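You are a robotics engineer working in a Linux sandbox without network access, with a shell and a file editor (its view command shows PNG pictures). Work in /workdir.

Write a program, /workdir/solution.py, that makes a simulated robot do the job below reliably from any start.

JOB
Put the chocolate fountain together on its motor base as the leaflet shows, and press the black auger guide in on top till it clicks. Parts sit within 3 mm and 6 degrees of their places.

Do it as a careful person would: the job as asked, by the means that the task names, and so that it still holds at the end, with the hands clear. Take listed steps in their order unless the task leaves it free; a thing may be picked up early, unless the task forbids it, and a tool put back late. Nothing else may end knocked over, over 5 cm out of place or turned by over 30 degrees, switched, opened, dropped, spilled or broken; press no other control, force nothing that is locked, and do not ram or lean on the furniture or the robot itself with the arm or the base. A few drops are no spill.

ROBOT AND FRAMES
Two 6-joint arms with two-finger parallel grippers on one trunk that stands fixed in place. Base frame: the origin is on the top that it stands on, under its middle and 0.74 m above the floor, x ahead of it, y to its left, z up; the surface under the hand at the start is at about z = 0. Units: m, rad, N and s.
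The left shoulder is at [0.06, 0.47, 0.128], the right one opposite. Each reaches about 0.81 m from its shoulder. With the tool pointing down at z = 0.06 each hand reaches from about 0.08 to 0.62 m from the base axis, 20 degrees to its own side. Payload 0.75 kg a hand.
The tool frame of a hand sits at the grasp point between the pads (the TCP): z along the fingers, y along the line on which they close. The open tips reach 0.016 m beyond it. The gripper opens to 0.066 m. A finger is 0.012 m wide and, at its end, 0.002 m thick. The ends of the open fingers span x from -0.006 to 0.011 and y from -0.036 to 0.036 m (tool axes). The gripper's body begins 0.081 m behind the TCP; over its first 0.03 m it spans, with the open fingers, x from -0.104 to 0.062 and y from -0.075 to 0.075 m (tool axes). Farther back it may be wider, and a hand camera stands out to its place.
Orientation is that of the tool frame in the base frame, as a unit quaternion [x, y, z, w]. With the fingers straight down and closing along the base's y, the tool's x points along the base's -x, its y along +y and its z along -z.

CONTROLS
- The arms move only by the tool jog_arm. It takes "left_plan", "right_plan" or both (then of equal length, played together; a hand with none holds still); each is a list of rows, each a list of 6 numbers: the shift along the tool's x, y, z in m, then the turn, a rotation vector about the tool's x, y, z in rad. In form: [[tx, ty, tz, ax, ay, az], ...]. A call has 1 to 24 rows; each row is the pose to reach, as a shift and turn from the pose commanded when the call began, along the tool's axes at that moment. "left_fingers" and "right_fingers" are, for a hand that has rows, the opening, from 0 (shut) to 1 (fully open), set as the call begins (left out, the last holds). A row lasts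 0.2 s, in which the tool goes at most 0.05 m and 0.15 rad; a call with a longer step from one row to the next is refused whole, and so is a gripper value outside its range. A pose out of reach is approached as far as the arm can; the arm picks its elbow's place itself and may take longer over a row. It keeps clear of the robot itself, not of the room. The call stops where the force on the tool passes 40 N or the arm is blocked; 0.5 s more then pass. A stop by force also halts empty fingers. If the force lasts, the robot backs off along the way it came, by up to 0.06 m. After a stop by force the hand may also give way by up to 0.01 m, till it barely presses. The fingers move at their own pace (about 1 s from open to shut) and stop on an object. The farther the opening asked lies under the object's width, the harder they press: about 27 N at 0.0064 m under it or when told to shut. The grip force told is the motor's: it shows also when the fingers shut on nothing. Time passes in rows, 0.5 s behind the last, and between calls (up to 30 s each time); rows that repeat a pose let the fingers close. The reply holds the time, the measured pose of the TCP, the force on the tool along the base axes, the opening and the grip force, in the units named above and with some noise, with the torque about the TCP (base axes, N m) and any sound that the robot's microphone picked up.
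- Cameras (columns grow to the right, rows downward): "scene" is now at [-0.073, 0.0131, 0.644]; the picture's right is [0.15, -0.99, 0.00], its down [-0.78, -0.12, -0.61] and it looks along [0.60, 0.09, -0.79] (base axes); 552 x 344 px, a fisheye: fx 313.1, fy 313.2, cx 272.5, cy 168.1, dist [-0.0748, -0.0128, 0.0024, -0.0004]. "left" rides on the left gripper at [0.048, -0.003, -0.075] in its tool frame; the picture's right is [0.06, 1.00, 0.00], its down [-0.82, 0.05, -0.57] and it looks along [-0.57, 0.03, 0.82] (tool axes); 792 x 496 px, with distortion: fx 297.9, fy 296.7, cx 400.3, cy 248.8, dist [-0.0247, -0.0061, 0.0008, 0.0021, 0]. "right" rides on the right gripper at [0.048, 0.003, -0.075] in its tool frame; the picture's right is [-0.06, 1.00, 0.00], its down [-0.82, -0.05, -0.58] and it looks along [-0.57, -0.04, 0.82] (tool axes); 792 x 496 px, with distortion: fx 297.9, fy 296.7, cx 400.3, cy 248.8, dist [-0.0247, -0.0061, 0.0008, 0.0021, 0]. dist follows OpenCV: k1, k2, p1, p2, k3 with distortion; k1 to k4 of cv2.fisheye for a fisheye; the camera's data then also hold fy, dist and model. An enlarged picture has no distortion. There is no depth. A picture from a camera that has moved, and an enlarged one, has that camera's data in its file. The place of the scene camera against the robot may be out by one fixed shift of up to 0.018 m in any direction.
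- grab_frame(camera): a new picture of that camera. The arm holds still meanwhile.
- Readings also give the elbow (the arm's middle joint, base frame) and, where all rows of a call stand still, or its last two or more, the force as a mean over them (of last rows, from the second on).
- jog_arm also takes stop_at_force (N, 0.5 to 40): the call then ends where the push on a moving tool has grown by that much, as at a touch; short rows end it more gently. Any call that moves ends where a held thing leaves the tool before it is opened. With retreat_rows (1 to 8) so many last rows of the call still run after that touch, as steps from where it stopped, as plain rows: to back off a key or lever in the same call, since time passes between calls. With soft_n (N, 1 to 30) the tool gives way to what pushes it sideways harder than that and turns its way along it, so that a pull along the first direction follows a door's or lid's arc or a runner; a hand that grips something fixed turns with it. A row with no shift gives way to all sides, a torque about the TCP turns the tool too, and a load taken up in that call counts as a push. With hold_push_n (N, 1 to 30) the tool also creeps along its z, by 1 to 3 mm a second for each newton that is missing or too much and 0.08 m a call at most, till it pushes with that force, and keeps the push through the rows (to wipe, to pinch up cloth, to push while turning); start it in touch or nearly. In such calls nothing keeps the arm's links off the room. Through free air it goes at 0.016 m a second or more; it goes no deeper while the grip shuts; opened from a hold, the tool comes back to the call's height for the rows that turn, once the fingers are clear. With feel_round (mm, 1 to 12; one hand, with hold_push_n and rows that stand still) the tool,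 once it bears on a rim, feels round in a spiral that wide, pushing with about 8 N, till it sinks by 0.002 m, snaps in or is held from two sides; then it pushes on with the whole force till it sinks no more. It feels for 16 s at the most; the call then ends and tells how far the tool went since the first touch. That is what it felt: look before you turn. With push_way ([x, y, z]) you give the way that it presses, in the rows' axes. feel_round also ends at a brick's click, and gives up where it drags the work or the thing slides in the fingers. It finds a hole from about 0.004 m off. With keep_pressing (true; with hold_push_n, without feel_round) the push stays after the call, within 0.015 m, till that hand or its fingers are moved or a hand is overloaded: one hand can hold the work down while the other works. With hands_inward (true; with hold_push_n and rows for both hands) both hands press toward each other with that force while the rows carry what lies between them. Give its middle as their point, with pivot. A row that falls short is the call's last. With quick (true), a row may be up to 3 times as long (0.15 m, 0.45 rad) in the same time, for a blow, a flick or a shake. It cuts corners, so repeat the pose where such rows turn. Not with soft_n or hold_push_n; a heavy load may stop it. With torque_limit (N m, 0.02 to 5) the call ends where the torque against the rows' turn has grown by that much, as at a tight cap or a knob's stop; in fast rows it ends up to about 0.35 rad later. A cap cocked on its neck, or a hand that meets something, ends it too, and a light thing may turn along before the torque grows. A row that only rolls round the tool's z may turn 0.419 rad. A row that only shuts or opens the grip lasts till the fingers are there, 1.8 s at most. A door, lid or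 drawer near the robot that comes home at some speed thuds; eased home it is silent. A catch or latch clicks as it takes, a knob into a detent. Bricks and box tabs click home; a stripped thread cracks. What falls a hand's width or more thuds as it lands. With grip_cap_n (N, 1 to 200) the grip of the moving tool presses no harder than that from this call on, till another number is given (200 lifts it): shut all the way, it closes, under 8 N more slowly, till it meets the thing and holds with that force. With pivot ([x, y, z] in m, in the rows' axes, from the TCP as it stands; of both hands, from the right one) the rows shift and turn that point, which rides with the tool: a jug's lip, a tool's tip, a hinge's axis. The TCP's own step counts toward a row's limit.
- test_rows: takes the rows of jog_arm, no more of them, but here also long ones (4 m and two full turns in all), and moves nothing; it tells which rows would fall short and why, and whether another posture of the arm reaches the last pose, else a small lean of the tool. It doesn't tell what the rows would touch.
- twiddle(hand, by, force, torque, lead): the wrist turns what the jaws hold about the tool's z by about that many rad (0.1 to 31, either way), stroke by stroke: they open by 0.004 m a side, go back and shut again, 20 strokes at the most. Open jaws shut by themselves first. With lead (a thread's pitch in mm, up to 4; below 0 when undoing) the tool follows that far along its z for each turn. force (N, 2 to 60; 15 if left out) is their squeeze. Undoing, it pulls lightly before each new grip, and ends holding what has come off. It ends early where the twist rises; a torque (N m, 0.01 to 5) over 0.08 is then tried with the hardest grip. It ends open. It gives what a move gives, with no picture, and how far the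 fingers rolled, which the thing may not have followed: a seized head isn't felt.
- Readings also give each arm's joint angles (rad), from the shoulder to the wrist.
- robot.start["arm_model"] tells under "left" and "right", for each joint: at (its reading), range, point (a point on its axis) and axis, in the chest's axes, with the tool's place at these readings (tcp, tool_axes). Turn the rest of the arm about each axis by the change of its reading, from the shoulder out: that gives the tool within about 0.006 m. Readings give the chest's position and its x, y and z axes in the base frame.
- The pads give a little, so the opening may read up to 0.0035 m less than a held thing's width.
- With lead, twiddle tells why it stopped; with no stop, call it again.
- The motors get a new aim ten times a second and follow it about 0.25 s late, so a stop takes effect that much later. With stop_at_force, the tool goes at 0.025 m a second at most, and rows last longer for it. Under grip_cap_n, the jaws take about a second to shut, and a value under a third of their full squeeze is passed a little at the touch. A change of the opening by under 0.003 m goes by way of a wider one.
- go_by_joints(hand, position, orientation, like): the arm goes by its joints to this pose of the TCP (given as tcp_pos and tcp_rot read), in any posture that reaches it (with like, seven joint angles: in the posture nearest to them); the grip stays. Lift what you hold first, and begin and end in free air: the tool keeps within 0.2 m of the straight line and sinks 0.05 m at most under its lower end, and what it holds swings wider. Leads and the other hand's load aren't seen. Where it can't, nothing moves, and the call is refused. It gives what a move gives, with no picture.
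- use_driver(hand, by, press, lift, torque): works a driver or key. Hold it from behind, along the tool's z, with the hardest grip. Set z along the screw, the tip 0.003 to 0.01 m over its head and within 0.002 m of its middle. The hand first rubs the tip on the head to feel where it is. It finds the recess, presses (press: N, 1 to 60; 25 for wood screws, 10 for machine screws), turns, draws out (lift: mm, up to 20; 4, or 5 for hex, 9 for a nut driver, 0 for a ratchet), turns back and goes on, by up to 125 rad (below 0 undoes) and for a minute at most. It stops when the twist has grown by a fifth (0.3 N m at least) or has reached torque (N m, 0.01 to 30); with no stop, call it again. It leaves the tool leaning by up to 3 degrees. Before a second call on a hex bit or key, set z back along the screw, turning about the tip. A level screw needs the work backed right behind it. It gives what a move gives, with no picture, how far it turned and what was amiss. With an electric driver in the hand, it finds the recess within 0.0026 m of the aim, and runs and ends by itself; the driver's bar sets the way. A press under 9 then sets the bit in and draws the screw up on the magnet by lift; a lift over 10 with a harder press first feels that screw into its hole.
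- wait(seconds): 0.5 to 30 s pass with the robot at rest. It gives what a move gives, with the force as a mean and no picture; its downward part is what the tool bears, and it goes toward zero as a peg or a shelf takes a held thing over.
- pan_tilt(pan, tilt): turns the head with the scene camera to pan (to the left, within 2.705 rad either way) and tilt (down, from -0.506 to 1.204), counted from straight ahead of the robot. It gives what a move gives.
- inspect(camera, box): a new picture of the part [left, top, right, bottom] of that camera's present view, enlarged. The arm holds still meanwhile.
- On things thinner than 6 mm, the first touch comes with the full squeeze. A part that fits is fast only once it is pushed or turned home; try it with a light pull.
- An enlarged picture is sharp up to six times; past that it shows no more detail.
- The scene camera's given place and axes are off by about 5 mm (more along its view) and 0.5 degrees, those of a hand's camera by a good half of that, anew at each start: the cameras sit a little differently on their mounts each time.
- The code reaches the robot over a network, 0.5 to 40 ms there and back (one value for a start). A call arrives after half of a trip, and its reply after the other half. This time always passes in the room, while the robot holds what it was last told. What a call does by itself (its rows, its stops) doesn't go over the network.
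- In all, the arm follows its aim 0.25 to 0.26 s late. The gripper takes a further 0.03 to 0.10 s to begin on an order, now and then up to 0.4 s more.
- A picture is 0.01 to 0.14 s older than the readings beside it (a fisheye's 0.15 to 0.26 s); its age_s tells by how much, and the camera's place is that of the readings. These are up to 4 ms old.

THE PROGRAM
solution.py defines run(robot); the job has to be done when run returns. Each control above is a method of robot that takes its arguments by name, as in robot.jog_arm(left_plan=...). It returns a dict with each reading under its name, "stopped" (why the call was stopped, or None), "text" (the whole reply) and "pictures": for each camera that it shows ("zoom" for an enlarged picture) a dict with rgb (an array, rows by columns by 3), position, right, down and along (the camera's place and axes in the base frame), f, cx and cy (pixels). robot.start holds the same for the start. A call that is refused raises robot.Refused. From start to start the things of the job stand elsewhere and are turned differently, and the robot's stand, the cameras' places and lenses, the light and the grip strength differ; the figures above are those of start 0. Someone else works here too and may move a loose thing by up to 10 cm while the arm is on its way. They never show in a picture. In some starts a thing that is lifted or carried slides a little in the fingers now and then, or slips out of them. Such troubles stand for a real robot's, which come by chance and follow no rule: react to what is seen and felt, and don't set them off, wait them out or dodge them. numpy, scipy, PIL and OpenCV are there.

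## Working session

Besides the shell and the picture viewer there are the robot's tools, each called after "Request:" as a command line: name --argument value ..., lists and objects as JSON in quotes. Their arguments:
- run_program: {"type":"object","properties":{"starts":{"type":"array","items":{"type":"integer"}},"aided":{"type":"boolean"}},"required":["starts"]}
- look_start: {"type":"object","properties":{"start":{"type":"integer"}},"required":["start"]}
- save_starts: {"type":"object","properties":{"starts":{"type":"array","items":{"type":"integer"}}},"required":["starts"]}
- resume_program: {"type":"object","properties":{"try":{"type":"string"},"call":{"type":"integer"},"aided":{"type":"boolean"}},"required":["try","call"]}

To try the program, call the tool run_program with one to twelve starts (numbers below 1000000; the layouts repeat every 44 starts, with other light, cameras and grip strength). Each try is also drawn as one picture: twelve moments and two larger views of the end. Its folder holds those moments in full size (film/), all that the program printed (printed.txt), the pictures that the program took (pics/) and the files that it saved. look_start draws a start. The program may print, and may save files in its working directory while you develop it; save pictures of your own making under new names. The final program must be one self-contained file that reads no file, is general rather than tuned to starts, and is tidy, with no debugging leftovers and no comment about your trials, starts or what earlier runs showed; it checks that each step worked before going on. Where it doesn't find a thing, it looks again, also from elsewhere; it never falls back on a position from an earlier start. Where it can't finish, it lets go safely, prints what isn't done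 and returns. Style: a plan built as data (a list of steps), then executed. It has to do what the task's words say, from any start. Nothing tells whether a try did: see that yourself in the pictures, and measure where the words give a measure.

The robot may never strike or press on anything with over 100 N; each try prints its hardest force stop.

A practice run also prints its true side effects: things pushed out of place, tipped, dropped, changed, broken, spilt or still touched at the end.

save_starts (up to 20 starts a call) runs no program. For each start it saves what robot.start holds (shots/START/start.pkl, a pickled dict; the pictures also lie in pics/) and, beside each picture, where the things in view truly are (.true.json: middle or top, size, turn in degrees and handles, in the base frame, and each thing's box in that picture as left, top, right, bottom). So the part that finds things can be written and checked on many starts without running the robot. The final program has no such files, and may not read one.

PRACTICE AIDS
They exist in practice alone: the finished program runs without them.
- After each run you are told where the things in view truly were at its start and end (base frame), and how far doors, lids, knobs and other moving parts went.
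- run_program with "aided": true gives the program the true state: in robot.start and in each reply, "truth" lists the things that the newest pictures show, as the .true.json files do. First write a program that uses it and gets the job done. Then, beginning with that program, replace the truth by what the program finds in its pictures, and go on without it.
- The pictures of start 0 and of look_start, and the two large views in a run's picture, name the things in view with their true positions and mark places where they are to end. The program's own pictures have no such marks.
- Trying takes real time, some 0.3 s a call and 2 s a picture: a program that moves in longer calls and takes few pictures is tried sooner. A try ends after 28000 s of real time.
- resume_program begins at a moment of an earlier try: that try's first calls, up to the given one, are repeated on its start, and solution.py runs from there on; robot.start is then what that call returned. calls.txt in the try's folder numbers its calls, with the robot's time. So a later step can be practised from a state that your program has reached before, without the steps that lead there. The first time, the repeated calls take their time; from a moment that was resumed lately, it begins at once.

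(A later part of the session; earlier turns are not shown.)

```bash
cd /workdir/dev; cat head.py cell.py shapes.py
```

```text
import contextlib
import itertools
import re
from collections import namedtuple

import cv2
import numpy as np
from scipy.spatial import ConvexHull
from scipy.spatial.transform import Rotation



# ---------------------------------------------------------------- looking

BASE = "motor base"
STAND = "auger stand"
STANDING = (0.004, 0.004, 0.002, 0.004, 0.004, 0.2)
FALLEN = (0.005, 0.005, 0.003, 0.06, 0.06, 0.06)
ON_TOWER = (0.003, 0.003, 0.0003, 0.004, 0.004, 1e-4)


def spun(T, shape):
    """T with each of the spins about its axis that the shape has to be tried at."""
    return [T @ pose(np.zeros(3), about(2, spin)) for spin in shape.spins]


def tilted(T, shape, angle, sides=6):
    """T itself and T tilted by this angle to so many sides, about the shape's middle."""
    middle = UP * shape.height / 2
    return [T] + [T @ pose(middle, turn(axis * angle)) @ pose(-middle) for axis in circle(sides)]


def swayed(T, camera):
    """T as it would seem to stand if the camera were turned by a few degrees to any side."""
    return [camera @ pose(np.zeros(3), turn(axis * 0.045 * ring)) @ inverse(camera) @ T
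            for ring in range(4) for axis in circle(max(6 * ring, 1))]


def fallen(shape):
    """The poses in which the shape can lie on the table, with its middle above the origin."""
    turns = [R for tilt in shape.falls for R in about(2, np.arange(48 if tilt < 3 else 1) * np.pi / 24) @ about(1, tilt)]
    poses = [pose(-R[:, 2] * shape.height / 2, R) for R in turns]
    return [raised(T, -shape.span(T)[0]) for T in poses]


def aligner(T, goal):
    """The motion that puts T's origin and axis on those of the goal."""
    return nudged(T, way_to(T, goal)) @ inverse(T)


def upright(T, height=0.0):
    """T stood upright at this height, keeping its spin."""
    return pose(np.r_[T[:2, 3], height], turn(turn_between(T[:3, 2], UP)) @ T[:3, :3])


class Cell:
    """The robot with its cameras, and where the parts are known to be."""

    def __init__(self, robot):
        self.robot = robot
        self.arms = {side: Arm(robot, side) for side in ("left", "right")}
        self.lenses = dict(robot.start["pictures"])
        self.scene = camera_pose(self.lenses["scene"])
        self.fixes = {camera: np.eye(4) for camera in ("scene", "left", "right")}
        self.poses = {}
        self.tower = [BASE]
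        self.ground, self.fence = [], np.array([[1.0, 0.0, -0.5]])

    def other(self, arm):
        return self.arms["right" if arm.side == "left" else "left"]

    def camera(self, name):
        if name == "scene":
            return self.fixes[name] @ self.scene
        arm = self.arms[name]
        return self.fixes[name] @ arm.tool @ inverse(arm.mount_error) @ arm.mount

    def settle(self):
        reply = self.robot.wait(seconds=0.5)
        for arm in self.arms.values():
            arm.read(reply)

    def picture(self, name, box):
        return self.robot.inspect(camera=name, box=[int(round(edge)) for edge in box])["pictures"]["zoom"]

    def view(self, name, picture):
        given = camera_pose(picture)
        return View(picture, self.fixes[name] @ (given if name == "scene" else self.arms[name].true_camera(given)))

    def look(self, name, shape, T, margin):
        """An enlarged view of the shape at T with a margin around it."""
        lens = self.lenses[name]
        size = np.array(lens["rgb"].shape[1::-1])
        ring = circle(12) * (shape.radius + margin)
        points = apply(inverse(self.camera(name)) @ T, np.vstack([ring - UP * margin,
                                                                  ring + UP * (shape.height + margin)]))
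        angle = np.arctan2(np.linalg.norm(points[:, :2], axis=1), points[:, 2])
        bent = angle * (1 + lens["dist"][0] * angle ** 2) if name == "scene" else np.tan(np.minimum(angle, 1.3))
        pixels = unit(points[:, :2]) * bent[:, None] * lens["f"] + (lens["cx"], lens["cy"])
        low, high = np.clip([pixels.min(0), pixels.max(0)], 0, size)
        middle, half = (low + high) / 2, np.maximum((high - low) / 2, size / 14)
        return self.view(name, self.picture(name, np.r_[np.maximum(middle - half, 0), np.minimum(middle + half, size)]))

    def overview(self, name):
        """All that a camera shows of the table, put together from enlarged pictures."""
        if name == "scene":
            boxes = [(u - 75, v - 75, u + 75, v + 75) for u in (140, 265, 390) for v in (110, 235)]
        else:
            boxes = [(u, v, u + 416, v + 260) for u in (0, 376) for v in (0, 236)]
        return self.view(name, joined([self.picture(name, box) for box in boxes], 800 if name == "scene" else 550))

    def bodies(self, without=()):
        """All that may hide a part: the other parts and the arms."""
        return ([(Balls(arm.balls()), np.eye(4)) for arm in self.arms.values()]
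                + [(SHAPES[name], T) for name, T in self.poses.items() if name not in without])

    def calibrate_hand(self, arm):
        """Find how the hand's camera sits on its mount, from where the open fingertips show."""
        picture = self.picture(arm.side, (200, 110, 600, 360))
        view = View(picture, inverse(arm.nominal.tool(arm.q)) @ camera_pose(picture))
        fit = seek([view], Fingertips(), [np.eye(4)], (0.009,) * 3, (0.004,) * 3 + (0.002,) * 3)
        if fit.score > SEEN:
            arm.mount_error = fit.pose
        return fit.score > SEEN

    def candidates(self, view, name, starts, step=0.003):
        """The fits of the part that show best when the starts are moved over the free table, best first."""
        shape, found = SHAPES[name], []
        shifts, others = grid(0.06, 0.06, 0, step), self.bodies([name])
        for x, y, T in itertools.product(np.arange(-0.06, 0.55, 0.12), np.arange(-0.42, 0.55, 0.12), starts):
            found += peaks([view], shape, pose([x, y, 0]) @ T, shifts, step, [], 2)
        taken = self.covers([name, "basin" * ("basin" in self.tower), STAND * (name == "auger")])
        free = [(score, T) for score, T in found if (np.linalg.norm(along(T, shape.height / 2)[:2] - taken[:, :2], axis=1)
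                                                    > taken[:, 2] + 0.6 * shape.radius).all()]
        fits = [refine([view], shape, T, np.maximum(STANDING if standing(T) else FALLEN, 0.004), others, step + 0.001)
                for _, T in sorted(free, key=lambda peak: -peak[0])[:8 + len(starts) // 2]]
        return sorted([fit for fit in fits if fit.count > 20], key=lambda fit: -fit.score)

    def confirm(self, name, camera, T, half):
        """Look closely for a part that should rest near T, and note its pose if it is there.

        Tells whether it is, or None if that can't be seen."""
        shape, others = SHAPES[name], self.bodies([name])
        view = self.look(camera, shape, T, half + 0.005)
        if len(outline(view, shape, T, others)[0]) < 40:
            return None
        fits = []
        for end in tilted(T, shape, np.pi, int(lying(T) or np.pi in shape.falls)):
            sigma = FALLEN if lying(T) else STANDING
            fits.append(seek([view], shape, spun(end, shape), (half, half, 0), sigma, others))
        fit = max(fits, key=lambda fit: fit.score)
        if fit.score > SEEN:
            self.poses[name] = upright(fit.pose, shape.span(T)[0]) if standing(fit.pose) else fit.pose
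        return fit.score > SEEN

    def find(self, name, camera, view, falls):
        """Search an overview for a part that stands on the table or, with falls, may have fallen over."""
        shape = SHAPES[name]
        if name == "auger" and STAND in self.poses:
            if self.confirm(name, camera, raised(self.poses[STAND], SHAPES[STAND].height), 0.005):
                return True
        fits = self.candidates(view, name, [np.eye(4)] + (fallen(shape) if falls else []))
        middles = [along(fit.pose, shape.height / 2) for fit in fits]
        rivals = [fit.score for fit, middle in zip(fits, middles)
                  if np.linalg.norm(middle - middles[0]) > 0.02 + shape.height / 2]
        if not fits or fits[0].score < max([SEEN] + rivals) + 0.08:
            return False
        T = fits[0].pose
        return self.confirm(name, camera, upright(T) if standing(T) else T, 0.008 + 0.008 * lying(T))

    def search(self, names, camera, falls):
        """Search the table with one camera for those of the parts whose places aren't known."""
        view = self.overview(camera)
        if not self.poses and camera == "scene":
            self.level_scene(view)
        for name in sorted(names, key=lambda name: -SHAPES[name].radius):
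            if name not in self.poses:
                self.find(name, camera, view, falls)
        self.fence_in()

    def level_scene(self, view):
        """Correct the scene camera's height and tilt by the two widest parts, which stand on the table."""
        for name in ("basin", BASE):
            found = self.candidates(view, name, [pose(UP * height) for height in (-0.016, 0.0, 0.016)], 0.005)
            if found:
                close = self.look("scene", SHAPES[name], found[0].pose, 0.012)
                fit = seek([close], SHAPES[name], [found[0].pose], (0.012,) * 3, (0.02,) * 6, self.bodies([name]))
                if fit.score > SEEN:
                    self.poses[name] = fit.pose
        if self.poses:
            mean = np.mean(list(self.poses.values()), axis=0)
            table = pose(mean[:3, 3], turn(turn_between(UP, unit(mean[:3, 2]))))
            self.fixes["scene"] = upright(table) @ inverse(table)
            view.camera = self.fixes["scene"] @ view.camera
            self.poses = {name: upright(self.fixes["scene"] @ T) for name, T in self.poses.items()}

    def turn_head(self):
        self.robot.pan_tilt(pan=0.0, tilt=1.0)
        self.scene = camera_pose(self.picture("scene", (0, 0, 200, 200)))

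    def covers(self, without=()):
        """Upright cylinders (x, y, radius, top) that cover the parts."""
        return np.array([cylinder for name, T in self.poses.items() if name not in without
                         for cylinder in SHAPES[name].cover(T)]).reshape(-1, 4)

    def top_near(self, cylinders, without=()):
        """The height of the tallest part that reaches into any of the cylinders."""
        own, others = np.array(cylinders)[:, None], self.covers(without)
        near = np.linalg.norm(own[..., :2] - others[:, :2], axis=2) < own[..., 2] + others[:, 2]
        return others[near.any(0), 3].max(initial=0.0)

    def fence_in(self):
        """Widen the work area to take in all parts."""
        self.ground += [(x, y) + rim[:2] * radius for x, y, radius, _ in self.covers() for rim in circle(16)]
        if self.ground:
            self.fence = ConvexHull(self.ground).equations

    def room(self, arm, without=(), extra=(), other=None):
        """The room for an arm's moves, leaving out the parts named. other: the other arm's joints, if it is to move."""
        cylinders = [(*self.scene[:2, 3], 0.04, 0.8), (*self.scene[:2, 3], 0.06, 0.04), *extra, *self.covers(without)]
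        for x, y, _ in (each.nominal.shoulder for each in self.arms.values()):
            cylinders += [(x, y, 0.115, 0.025), (x, y, 0.08, 0.085), (x, y, 0.05, 0.16)]
        partner = self.other(arm)
        return Room(cylinders, self.fence, partner.balls() if other is None else partner.linkage.balls(other, 0.05))

    def tower_body(self, host):
        """The host part with all that has been put on after it, in the host's frame."""
        names = [name for name in self.tower[self.tower.index(host):] if name != "auger" or "column" not in self.tower]
        return names, Stack([(SHAPES[name], inverse(self.poses[host]) @ self.poses[name]) for name in names])

    def follow_tower(self, host):
        """Note where the tower stands now, as the scene camera sees it."""
        (names, body), T = self.tower_body(host), self.poses[host]
        for half in (0.007, 0.11):
            view = self.look("scene", body, T, half + 0.005)
            fit = seek([view], body, [T], (half, half, 0), ON_TOWER, self.bodies(names))
            if fit.score > 0.5:
                for name in self.tower:
                    self.poses[name] = pose(np.r_[fit.pose[:2, 3] - T[:2, 3], 0]) @ self.poses[name]
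                return
        raise Trouble("the tower doesn't show")

    def train_on_tower(self, arm, host):
        """Correct a watching hand's camera so that it sees the tower where the scene camera does."""
        self.settle()
        self.fixes[arm.side] = fix = np.eye(4)
        for foot, margin, half in ((BASE, 0.06, 0.018), (host, 0.012, 0.008)):
            (names, body), T = self.tower_body(foot), self.poses[foot]
            view = self.look(arm.side, body, T, margin)
            starts = swayed(T, self.camera(arm.side)) if half > 0.01 else [T]
            fit = seek([view], body, starts, (half,) * 3, (0.02,) * 3 + (0.06, 0.06, 1e-4), self.bodies(names))
            if fit.score < SEEN:
                raise Trouble(f"the {arm.side} hand's camera doesn't see the tower")
            self.fixes[arm.side] = fix = aligner(fit.pose, T) @ fix
        seen = inverse(fix @ arm.tool) @ T
        arm.correct(seen, T, (0.002, 0.002, 0.002, 0.004, 0.004))
        self.fixes[arm.side] = aligner(arm.tool @ seen, T)

    def anchor(self, view, host, half=0.0):
        """Correct a view's camera so that it sees the tower where that is known to stand. Tells whether it shows."""
        (names, body), T = self.tower_body(host), self.poses[host]
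        sigma = (FREE[:5] if half else (0.002,) * 3 + (0.01, 0.01)) + (1e-4,)
        if half:
            fit = seek([view], body, [T], (half,) * 3, sigma, self.bodies(names))
        else:
            fit = refine([view], body, T, sigma, self.bodies(names), 0.003)
        shows = fit.score > SEEN and fit.count > 50
        view.anchor, view.doubt = T[:3, 3], fit.spread if shows else np.diag(np.square(sigma))
        if shows:
            view.camera = aligner(fit.pose, T) @ view.camera
        return shows


def tier_shape(rim, bore):
    collar = bore + 3.1
    dome = [(collar + (rim - collar) * s, z) for s, z in ((1, 0.5), (0.85, 7), (0.62, 14), (0.35, 18.5), (0, 20))]
    return Shape([(rim, 0)] + dome + [(collar, 33), (bore, 33), (bore, 16.7), (rim - 2, 0), (rim, 0)],
                 [(bore, 33), (collar, 33), (bore, 16.7), (collar, 20), (rim, 0.1)])


def column_shape(radii, ledges, bore):
    heights = [0] + ledges
    section = [(r, z) for r, low, high in zip(radii, heights, ledges) for z in (low, high)]
    return Shape([(bore, 0)] + section + [(bore, ledges[-1]), (bore, 0)], section + [(bore, ledges[-1])],
                 [(r, low + 1, r, high - 1) for r, low, high in zip(radii, heights, ledges)], falls=[1.63])


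SHAPES = {
    "motor base": Shape([(0, 0), (73, 0), (73, 10.5), (60.1, 61.8), (7.6, 62), (7.6, 73), (6.6, 74), (4, 74), (4, 92),
                         (0, 92)],
                        [(73, 0), (72.8, 10.5), (60.1, 61.8), (7.6, 62), (6.6, 74), (3.3, 92)],
                        [(72.5, 11.5, 60.3, 61), (7.6, 62, 7.6, 72.5), (4, 74.5, 4, 91)]),
    "basin": Shape([(8.35, 0), (60, 0), (90.4, 15.4), (99, 39), (101, 40), (101, 42), (96.5, 42), (87, 18), (60, 5),
                    (31.3, 4.8), (31.3, 17.6), (29.3, 17.6), (29.3, 4.2), (8.35, 4.2), (8.35, 0)],
                   [(101, 42), (101, 40), (96.5, 42), (90.4, 15.4), (31.3, 17.6), (29.3, 17.6), (31.3, 4.8),
                    (8.35, 4.2), (8.35, 1.8)]),
    "auger": Screw([(0, 0), (7.5, 0), (7.5, 24), (5, 28), (5, 128), (3, 128), (3, 140), (2, 142), (0, 142)],
                   [(7.5, 0), (5, 128), (3, 128), (2, 142)], [(7.5, 0, 7.5, 24), (5, 29, 5, 128), (3, 128, 3, 140)],
                   (14.25, 6, 122, 29, 2.5)),
    "auger stand": Shape([(0, 0), (35, 0), (35, 11), (34, 12), (0, 12)], [(35, 0), (34.8, 10.7)], [(35, 1, 35, 10)]),
    "column": column_shape([28, 25.4, 22.8, 20.1, 17.1], [57.6, 83.6, 109.6, 133.5, 148], 15),
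    "large tier": tier_shape(72, 25.65),
    "medium tier": tier_shape(58, 23.1),
    "small tier": tier_shape(45, 20.5),
    "crown": Shape([(17.9, 0), (22, 0), (22, 5), (28.5, 11.4), (29, 21), (27.4, 21), (26.6, 13.8), (17.9, 9),
                    (17.9, 0)],
                   [(29, 21), (27.4, 21), (28.5, 11.4), (26.6, 13.8), (17.9, 9), (17.9, 0), (22, 0), (22, 5)],
                   [(28.5, 12, 29, 21), (22, 0, 22, 5)], falls=[np.pi]),
    "auger guide": Shape([(0, 0), (14.1, 0), (14.1, 7.6), (17, 7.6), (17, 10.6), (8.7, 12.5), (8.7, 32), (7, 34),
                          (0, 34)],
                         [(14.1, 0), (17, 7.6), (17, 10.6), (8.7, 12.5), (8.35, 32.4)],
                         [(8.7, 14, 8.7, 32), (14.1, 1, 14.1, 7.6)], falls=[1.94, np.pi]),
}
```

```bash
cd /workdir/dev; cat link.py arm.py room.py
```

```text
# ---------------------------------------------------------------- arms

JOINTS = [0, 1, 3, 4, 5, 6]
OPEN_GAP = 0.066
LEAST_KNEE, LEAST_WRIST_BEND = 0.38, 0.22
PADS = np.array([0.003, 0.0, 0.010])
FINGER_BALLS = np.array([(3, 3, 9, 6), (3, 5, -3, 9), (3, 8, -20, 13), (-10, 12, -42, 13), (15, 12, -42, 13),
                         (-15, 14, -63, 15), (20, 14, -63, 15)]) / 1000
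BODY_BALLS = np.array([(49, 0, -78, 15), (-85, -12, -122, 32), (-85, 12, -122, 32), (0, 0, -145, 36), (0, 0, -200, 40)]
                      + [(x, y, -100, 23) for x in (-13, 13) for y in (-58, -20, 20, 58)]) / 1000
FINGERS = slice(0, 2 * len(FINGER_BALLS))
HAND = slice(0, FINGERS.stop + len(BODY_BALLS))
UPPER_ARM = slice(-5, None)


def tool_axes(heading, lean):
    """The tool pointing down, leaning toward the heading, its fingers closing level."""
    return about(2, heading) @ about(1, np.pi - lean)


class Linkage:
    """An arm's kinematics: waist, shoulder, elbow and a roll-pitch-roll wrist. All of it works on arrays."""

    def __init__(self, model, chest):
        points = np.array(model["point"])
        self.shoulder = points[1] + chest
        self.signs = np.ones(6)
        self.signs[[0, 3, 5]] = np.sign(model["axis"][0][2])
        upper = points[3] - points[1]
        self.upper = np.linalg.norm(upper)
        self.fore = np.linalg.norm(points[5] - points[3])
        self.hand = np.linalg.norm(model["tcp"] - points[5])
        waist = self.signs[0] * model["at"][0]
        self.bend = np.arctan2(upper[:2] @ (np.cos(waist), np.sin(waist)), upper[2]) - model["at"][1]
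        self.limits = np.array(model["range"])[JOINTS].T + [[0.12], [-0.12]]
        self.limits[0, [2, 4]] = self.bend + LEAST_KNEE, LEAST_WRIST_BEND

    def links(self, q):
        """The upper arm's corner, the elbow, the wrist and the tool's pose."""
        q = np.moveaxis(q, -1, 0)
        waist = about(2, q[0])
        corner = self.shoulder + waist @ about(1, q[1]) @ UP * self.upper * np.cos(self.bend)
        elbow = self.shoulder + waist @ about(1, q[1] + self.bend) @ UP * self.upper
        forearm = waist @ about(1, q[1] + q[2])
        wrist = elbow + forearm @ UP * self.fore
        R = forearm @ about(2, q[3]) @ about(1, q[4]) @ about(2, q[5])
        return corner, elbow, wrist, pose(wrist + R @ UP * self.hand, R)

    def tool(self, q):
        return self.links(q)[3]

    def solve(self, T):
        """Joint angles for tool poses; NaN where out of reach."""
        x, y, z = np.moveaxis(T[..., :3, 3] - T[..., :3, 2] * self.hand - self.shoulder, -1, 0)
        cosine = (x * x + y * y + z * z - self.upper ** 2 - self.fore ** 2) / (2 * self.upper * self.fore)
        knee = np.arccos(np.where(abs(cosine) < 1, cosine, np.nan))
        rise = np.arctan2(np.hypot(x, y), z) - np.arctan2(self.fore * np.sin(knee), self.upper + self.fore * cosine)
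        waist = np.arctan2(y, x)
        W = about(1, -rise - knee) @ about(2, -waist) @ T[..., :3, :3]
        roll = np.arctan2(W[..., 1, 2], W[..., 0, 2])
        W = about(2, -roll) @ W
        return np.stack([waist, rise - self.bend, knee + self.bend, roll, np.arctan2(W[..., 0, 2], W[..., 2, 2]),
                         np.arctan2(W[..., 1, 0], W[..., 1, 1])], -1)

    def jacobian(self, q, point=(0, 0, 0)):
        """How a point of the tool shifts and turns with each joint."""
        T, moved = self.tool(q), self.tool(q + 1e-5 * np.eye(6))
        shifts = (moved - T)[:, :3] @ np.r_[point, 1]
        return np.c_[shifts, rotation_vector(moved[:, :3, :3] @ T[:3, :3].T)].T * 1e5

    def balls(self, q, gap=OPEN_GAP):
        """Balls (x, y, z, radius) that cover the fingers, the hand's body, the forearm and the upper arm."""
        corner, elbow, wrist, T = self.links(q)
        finger = FINGER_BALLS + (0, gap / 2, 0, 0)
        hand = np.vstack([finger, finger * (1, -1, 1, 1), BODY_BALLS])
        centres = [hand[:, :3] @ np.swapaxes(T[..., :3, :3], -1, -2) + T[..., None, :3, 3]]
        for low, high in ((wrist, elbow), (self.shoulder + 0 * corner, corner)):
            centres.append(low[..., None, :] + np.linspace(0.2, 1, 5)[:, None] * (high - low)[..., None, :])
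        centres = np.concatenate(centres, -2)
        radii = np.broadcast_to(np.r_[hand[:, 3], [0.035] * 10][:, None], centres.shape[:-1] + (1,))
        return np.concatenate([centres, radii], -1)

    def bearing(self, point):
        return np.arctan2(point[1] - self.shoulder[1], point[0] - self.shoulder[0])


class Trouble(Exception):
    """Something went wrong that a new try may mend."""


def divided(corners, counts):
    """A joint path with each of its legs cut into so many pieces."""
    legs = [np.linspace(a, b, count, endpoint=False) for a, b, count in zip(corners, corners[1:], counts)]
    return np.vstack(legs + [corners[-1]])


class Arm:
    """One arm: its readings, what the cameras have shown of their errors, and its moves."""

    STIFFNESS = np.array([80, 230, 240, 27, 74, 27])
    ERROR_SIZE = np.array([0.02, 0.015, 0.015, 0.05, 0.03, 0.05, 0.008, 0.008])
    ERROR_DRIFT = np.array([0.002, 0.005, 0.005, 0.015, 0.01, 0.01, 0.001, 0.001])

    def __init__(self, robot, side):
        self.robot, self.side = robot, side
        model, chest = robot.start["arm_model"][side], np.array(robot.start["chest position"])
        self.nominal, self.linkage = Linkage(model, chest), Linkage(model, chest)
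        self.offsets = np.zeros(6)
        self.doubt = np.diag(self.ERROR_SIZE ** 2)
        self.slack = np.array([0.003, 0.007, 0.006, 0.004, 0.002, 0.003])
        self.lag = np.zeros(6)
        self.clicked, self.held_width = False, None
        self.read(robot.start)
        self.aim = self.corrected_at = self.q
        self.mount = inverse(self.nominal.tool(self.q)) @ camera_pose(robot.start["pictures"][side])
        self.mount_error = np.eye(4)

    def read(self, reply):
        """Take the joint angles from a reply, refined by the finer reading of the tool's pose."""
        def reading(name):
            return np.array(reply[f"{self.side}_{name}"])

        q = reading("joint angles")[JOINTS] * self.nominal.signs
        T = self.nominal.tool(q)
        R = Rotation.from_quat(reading("tcp_rot")).as_matrix()
        miss = difference(T, pose(reading("tcp_pos"), R))
        weights = np.repeat([20.0, 1.0], 3)
        J = self.nominal.jacobian(q) * weights[:, None]
        self.q = q + np.linalg.solve(J.T @ J + np.eye(6), J.T @ (miss * weights))
        self.gap, self.force = float(reading("finger_gap")), reading("ft_force")
        self.clicked |= bool(re.search(r"heard.*(snap|click)", reply["text"]))
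        if "left the tool" in (reply.get("stopped") or ""):
            self.held_width = None

    @property
    def holds(self):
        """Whether the fingers still have what they shut on."""
        return self.held_width is not None and self.gap > max(self.held_width - 0.008, 0.003)

    @property
    def joints(self):
        return self.q + self.offsets

    @property
    def lead(self):
        """How far the motors' aim has to lie above the arm to bear its weight."""
        return np.clip(self.aim - self.q - self.lag, -0.05, 0.05)

    @property
    def tool(self):
        return self.linkage.tool(self.joints)

    def balls(self):
        return self.linkage.balls(self.joints, self.gap)

    def true_camera(self, given):
        """The best knowledge of the hand camera's pose, from the pose that its picture gives."""
        return self.tool @ inverse(self.mount_error) @ inverse(self.nominal.tool(self.q)) @ given

    def correct(self, local, true, noise):
        """Learn the arm's errors from the true origin and axis of a frame given in the tool's frame."""
        travel = min(1.0, 0.1 + np.linalg.norm(self.q - self.corrected_at))
        self.doubt = self.doubt + np.diag((travel * self.ERROR_DRIFT) ** 2)
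        self.corrected_at = self.q
        J = np.c_[self.linkage.jacobian(self.joints, local[:3, 3])[:5], np.eye(5, 2)]
        gain = self.doubt @ J.T @ np.linalg.inv(J @ self.doubt @ J.T + np.diag(np.square(noise)))
        change = gain @ way_to(self.tool @ local, true)[:5]
        self.doubt = self.doubt - gain @ J @ self.doubt
        self.offsets = self.offsets + change[:6]
        self.linkage.shoulder = self.linkage.shoulder + np.r_[change[6:], 0]

    def jog(self, rows, fingers=None, **options):
        options[f"{self.side}_plan"] = np.asarray(rows, float).tolist()
        if fingers is not None:
            options[f"{self.side}_fingers"] = fingers
        reply = self.robot.jog_arm(**options)
        self.read(reply)
        return reply

    def set_gap(self, gap):
        self.jog(np.zeros((2, 6)), min(gap / OPEN_GAP, 1.0))
        self.held_width = None if gap else self.gap

    def aim_at(self, q):
        """Give the motors a known aim close to where they are."""
        T, like = self.nominal.tool(q), np.zeros(7)
        like[JOINTS] = q * self.nominal.signs
        self.aim, self.lag = q, np.zeros(6)
        try:
            self.read(self.robot.go_by_joints(hand=self.side, position=T[:3, 3].tolist(), like=like.tolist(),
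                                              orientation=Rotation.from_matrix(T[:3, :3]).as_quat().tolist()))
        except self.robot.Refused:
            self.jog(np.zeros((1, 6)))

    def strides(self, path):
        """The length of each leg of a joint path, in rows at travelling speed."""
        T = self.linkage.tool(path)
        turns = rotation_vector(T[1:, :3, :3] @ np.swapaxes(T[:-1, :3, :3], 1, 2))
        return np.max([np.linalg.norm(np.diff(T[:, :3, 3], axis=0), axis=1) / 0.035,
                       np.linalg.norm(turns, axis=1) / 0.095, abs(np.diff(path, axis=0)).max(1) / 0.15], axis=0)

    def paced(self, path, speed):
        """The joint path from here, cut into rows that go at this share of the travelling speed."""
        dense = divided([self.joints, *path], [30] * len(path))
        rows = np.r_[0, np.cumsum(self.strides(dense))] / speed
        marks = np.linspace(0, rows[-1], int(rows[-1]) + 2)[1:]
        return np.array([np.interp(marks, rows, joint) for joint in dense.T]).T

    def go(self, path, speed=1.0):
        """Go along a joint path, taking up the slack of each joint that turns back."""
        aims, last, lead = [self.aim], self.joints, self.lead
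        for q in self.paced(path, speed):
            moving = abs(q - last) > 2e-4
            self.lag, last = np.where(moving, np.sign(q - last) * self.slack, self.lag), np.where(moving, q, last)
            aims.append(q - self.offsets + lead + self.lag)
        self.play(aims + [aims[-1]] * (1 + min(2, len(aims) // 3)), lead)

    def play(self, aims, lead):
        """Give the motors one aim after the other. Where the arm is stopped, it stays there with this lead."""
        aims = divided(aims, (self.strides(np.array(aims)) / 1.3).astype(int) + 1)
        poses = self.nominal.tool(aims)
        for first in range(0, len(poses) - 1, 24):
            rows = inverse(poses[first]) @ poses[first + 1:first + 25]
            stopped = self.jog(np.c_[rows[:, :3, 3], rotation_vector(rows[:, :3, :3])])["stopped"]
            self.aim = aims[first + len(rows)]
            if stopped or abs(self.aim - self.q).max() > 0.3:
                self.aim_at(self.q + lead)
                raise Trouble(f"the {self.side} arm didn't get there: {stopped or 'it fell short'}")

    def path_through(self, local, goals):
        """A joint path that takes a frame on the tool straight through the origins and axes of the goals."""
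        q, path = self.joints, []
        weights = np.array([1, 1, 1, 0.15, 0.15, 0.03])
        for goal in goals:
            start = self.linkage.tool(q) @ local
            way = way_to(start, goal)
            count = int(np.linalg.norm(way * weights) / 0.01) + 1
            for aim in [nudged(start, way * k / count) for k in range(1, count + 1)]:
                for _ in range(3):
                    J = self.linkage.jacobian(q, local[:3, 3]) * weights[:, None]
                    miss = way_to(self.linkage.tool(q) @ local, aim) * weights
                    q = q + np.linalg.solve(J.T @ J + 0.008 ** 2 * np.eye(6), J.T @ miss)
                path.append(q)
        return path

    def gauge(self):
        """Measure each joint's slack under the present load, by a small swing up and back."""
        swing = np.array([0.012, 0.016, 0.016, 0.016, -0.016, 0.016])
        self.aim_at(self.aim)
        for _ in range(2):
            self.go([self.joints - swing], 0.15)
            before = self.q
            self.go([self.joints + swing], 0.15)
            short = 1 - (self.q - before) / swing
            self.slack = np.clip(self.slack + short * abs(swing) / 2, 0.001, 0.03)
            self.lag = np.sign(swing) * self.slack
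            if short.max() < 0.75:
                break

    def land(self, local, goal):
        """Back off a little and come down on the goal. The joints then trail their aims alike each time."""
        above, target = (self.path_through(local, [raised(goal, height)])[-1] for height in (0.007, 0.0))
        run = target - above
        way = np.where(abs(run) > 0.002, np.sign(run), np.where(self.lag < 0, -1, 1))
        start = target - way * np.maximum(abs(run), 0.005)
        self.go([start, target], 0.12)

    def bring(self, local, goal, tolerance=0.002, speed=0.35):
        """Take a frame on the tool straight to the goal through free air."""
        if np.linalg.norm(way_to(self.tool @ local, goal)[:3]) > 0.005:
            self.go(self.path_through(local, [goal]), speed)
        for attempt in range(4):
            miss = np.linalg.norm(way_to(self.tool @ local, goal)[:3] * (1, 1, 0.5))
            if miss < tolerance:
                return
            if attempt > 1 and miss > 0.006:
                raise Trouble(f"something is in the {self.side} hand's way")
            self.land(local, goal)

    def press(self, force, seconds, **options):
        """Creep straight down till the tool pushes with this force, then ease off."""
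        lower = self.path_through(np.eye(4), [raised(self.tool, -0.005)])[-1] - self.joints + self.aim
        way = unit((inverse(self.nominal.tool(self.aim)) @ self.nominal.tool(lower))[:3, 3])
        lead = self.lead
        self.jog(np.zeros((round(seconds / 0.2), 6)), hold_push_n=force, push_way=way.tolist(), **options)
        self.aim_at(self.q + lead)

    def press_to_click(self, forces):
        """Bear straight down on what the tool rests on, harder and harder till it clicks, then ease off."""
        rest, lead, start = self.aim - self.lag, self.lead, self.tool @ pose(PADS)
        give = -self.linkage.jacobian(self.joints, PADS)[2] / self.STIFFNESS
        for force in forces:
            aside = np.linalg.norm(way_to(start, self.tool @ pose(PADS))[:2])
            if self.clicked or aside > 0.004:
                break
            aim = rest + give * force + np.clip(give * force, -self.slack, self.slack)
            self.play(divided([self.aim, aim, aim], (2, 2)), lead)
        self.aim_at(self.q + lead)


# ---------------------------------------------------------------- planning

LEANS = np.arange(-8, 9) * 0.14
HEADINGS = np.arange(-12, 12) * np.pi / 12
CLUTTER_HEIGHT = 0.065
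SIDE_LIMIT = 0.575


class Room:
    """What an arm has to keep clear of: upright cylinders, the other arm, and whatever surrounds the work area."""

    def __init__(self, cylinders, fence, other_arm):
        self.cylinders = np.array(cylinders, float)
        self.fence = fence
        self.other_arm = other_arm

    def beyond(self, points):
        """How far the points lie outside the work area, and how far of that is away from the robot."""
        outside = points[..., :2] @ self.fence[:, :2].T + self.fence[:, 2]
        return outside.max(-1), outside[..., self.fence[:, 0] > 0.7].max(-1, initial=-1)

    def gaps(self, points, width=0.0, skip=None):
        """The distance from points, or level discs of this radius, to the nearest thing."""
        x, y, z = np.moveaxis(points[..., None, :3], -1, 0)
        cx, cy, radius, top = self.cylinders.T
        gaps = np.hypot(np.maximum(np.hypot(x - cx, y - cy) - radius - width, 0), np.maximum(z - top, 0))
        if skip is not None:
            gaps = np.where(skip, 1.0, gaps)
        outside, ahead = self.beyond(points)
        clutter = np.clip(CLUTTER_HEIGHT + 1.5 * (ahead + width - 0.02), CLUTTER_HEIGHT, 0.27)
        around = np.hypot(np.maximum(0.04 - outside - width, 0), np.maximum(points[..., 2] - clutter, 0))
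        return np.min([gaps.min(-1), around, SIDE_LIMIT - abs(points[..., 1]) - width], axis=0)

    def clearances(self, linkage, q, gap=OPEN_GAP):
        """The room around each of the arm's balls. The fingers may touch what stands in line with the pads."""
        balls = linkage.balls(q, gap)
        pads = linkage.tool(q)[..., :2, :] @ np.r_[PADS, 1]
        skip = np.zeros(balls.shape[:-1] + (len(self.cylinders),), bool)
        skip[..., FINGERS, :] = np.linalg.norm(pads[..., None, None, :] - self.cylinders[:, :2], axis=-1) < 0.012
        skip[..., UPPER_ARM, :] = np.linalg.norm(self.cylinders[:, :2] - linkage.shoulder[:2], axis=1) < 0.03
        room = np.minimum(self.gaps(balls, skip=skip), balls[..., 2] + 0.005)
        room[..., HAND] = np.minimum(room[..., HAND], ball_gaps(balls[..., HAND, :], balls[..., UPPER_ARM, :]) - 0.01)
        return np.minimum(room, ball_gaps(balls, self.other_arm) - 0.01) - balls[..., 3]

    def postures(self, linkage, tools, way, gap, sights=()):
        """The cost of coming down onto each of the tool poses by way of these shifts, and the joints at their start.

        sights: pairs of points and an eye from which the arm shouldn't hide them."""
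        shifts = divided([*way, np.zeros(3)], [2] * len(way))
        q, (low, high) = linkage.solve(pose(shifts) @ tools[..., None, :, :]), linkage.limits
        usable = ((q > low) & (q < high)).all((-2, -1)) & (abs(np.diff(q, axis=-2)).max((-2, -1)) < 0.7)
        cost, good = np.full(usable.shape, np.inf), q[usable]
        if len(good):
            room = self.clearances(linkage, good, gap).min((1, 2))
            _, _, elbow, _, wrist, _ = good.min(1).T
            cost[usable] = (0.4 * good[:, -1, 3] ** 2 + 0.2 * good[:, -1, 5] ** 2
                            + shortfall(wrist, 0.5) + shortfall(elbow - linkage.bend, 0.75)
                            + np.where(room > 0.004, 1.5 * shortfall(room, 0.025), np.inf))
            for points, eye in sights:
                cost[usable] += 2 * Balls(linkage.balls(good[:, -1], gap / 2)).hides(points, eye).mean(1) ** 2
        return cost, q[..., 0, :]

    def route(self, linkage, start, goal, gap=OPEN_GAP, load=None):
        """The shortest clear joint path among some simple ones. load: the held part's frame and shape."""
        def room(q):
            around = self.clearances(linkage, q, gap)
            if load is None:
                return around
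            T, shape = linkage.tool(q) @ load[0], load[1]
            axis = T[:, None, :3, 3] + T[:, None, :3, 2] * np.linspace(0, shape.height, 3)[:, None]
            below = axis - UP * shape.radius * np.hypot(T[:, 0, 2], T[:, 1, 2])[:, None, None]
            others = ball_gaps(axis, self.other_arm), ball_gaps(axis, linkage.balls(q)[:, UPPER_ARM])
            return np.c_[around, self.gaps(below, shape.radius), below[..., 2], np.minimum(*others) - shape.radius,
                         0.1 * (T[:, 2, 2] - 0.5)]

        def lifted(q, shoulder, elbow):
            pitch = q[4] + (q[1] + q[2] - shoulder - elbow) * np.cos(q[3])
            return np.clip([q[0], shoulder, elbow, q[3], pitch, q[5]], *linkage.limits)

        def length(path):
            return (abs(np.diff(path, axis=0)) * (1, 1, 1, 0.5, 0.5, 0.5)).max(1).sum()

        def clear(path):
            legs = (np.linspace(a, b, int(length([a, b]) / 0.04) + 2) for a, b in zip(path, path[1:]))
            return all((room(leg) >= needed).all() for leg in legs)

        needed = np.minimum(room(np.array([start, goal])).min(0) - 0.003, 0.025)
        paths = [[start, goal]]
        for shoulder, elbow in itertools.product(np.arange(-0.8, 0.81, 0.16), np.arange(0.8, 2.41, 0.2)):
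            first, middle, last = (lifted(q, shoulder, elbow) for q in (start, (start + goal) / 2, goal))
            paths += [[start, *stops, goal] for stops in ([first], [middle], [last], [first, last])]
        path = next(filter(clear, sorted(paths, key=length)), None)
        if path is None:
            chance = np.random.default_rng(0)
            stops = start + chance.random((1500, 1)) * (goal - start) + chance.normal(0, 0.4, (1500, 6))
            stops = np.clip(stops, *linkage.limits)
            stops = stops[(room(stops) >= needed).all(1)][:150]
            firsts, lasts = ([q for q in stops if clear([end, q])] for end in (start, goal))
            paths = [[start, first, last, goal] for first in firsts for last in lasts]
            path = next(filter(clear, sorted(paths, key=length)[:200]), None)
        return path and path[1:]


def ball_gaps(points, balls):
    """The distance from each point to the surface of the nearest ball."""
    apart = np.linalg.norm(points[..., :, None, :3] - balls[..., None, :, :3], axis=-1)
    return (apart - balls[..., None, :, 3]).min(-1)


def shortfall(value, wanted):
    return np.maximum(0, 1 - value / wanted) ** 2
```

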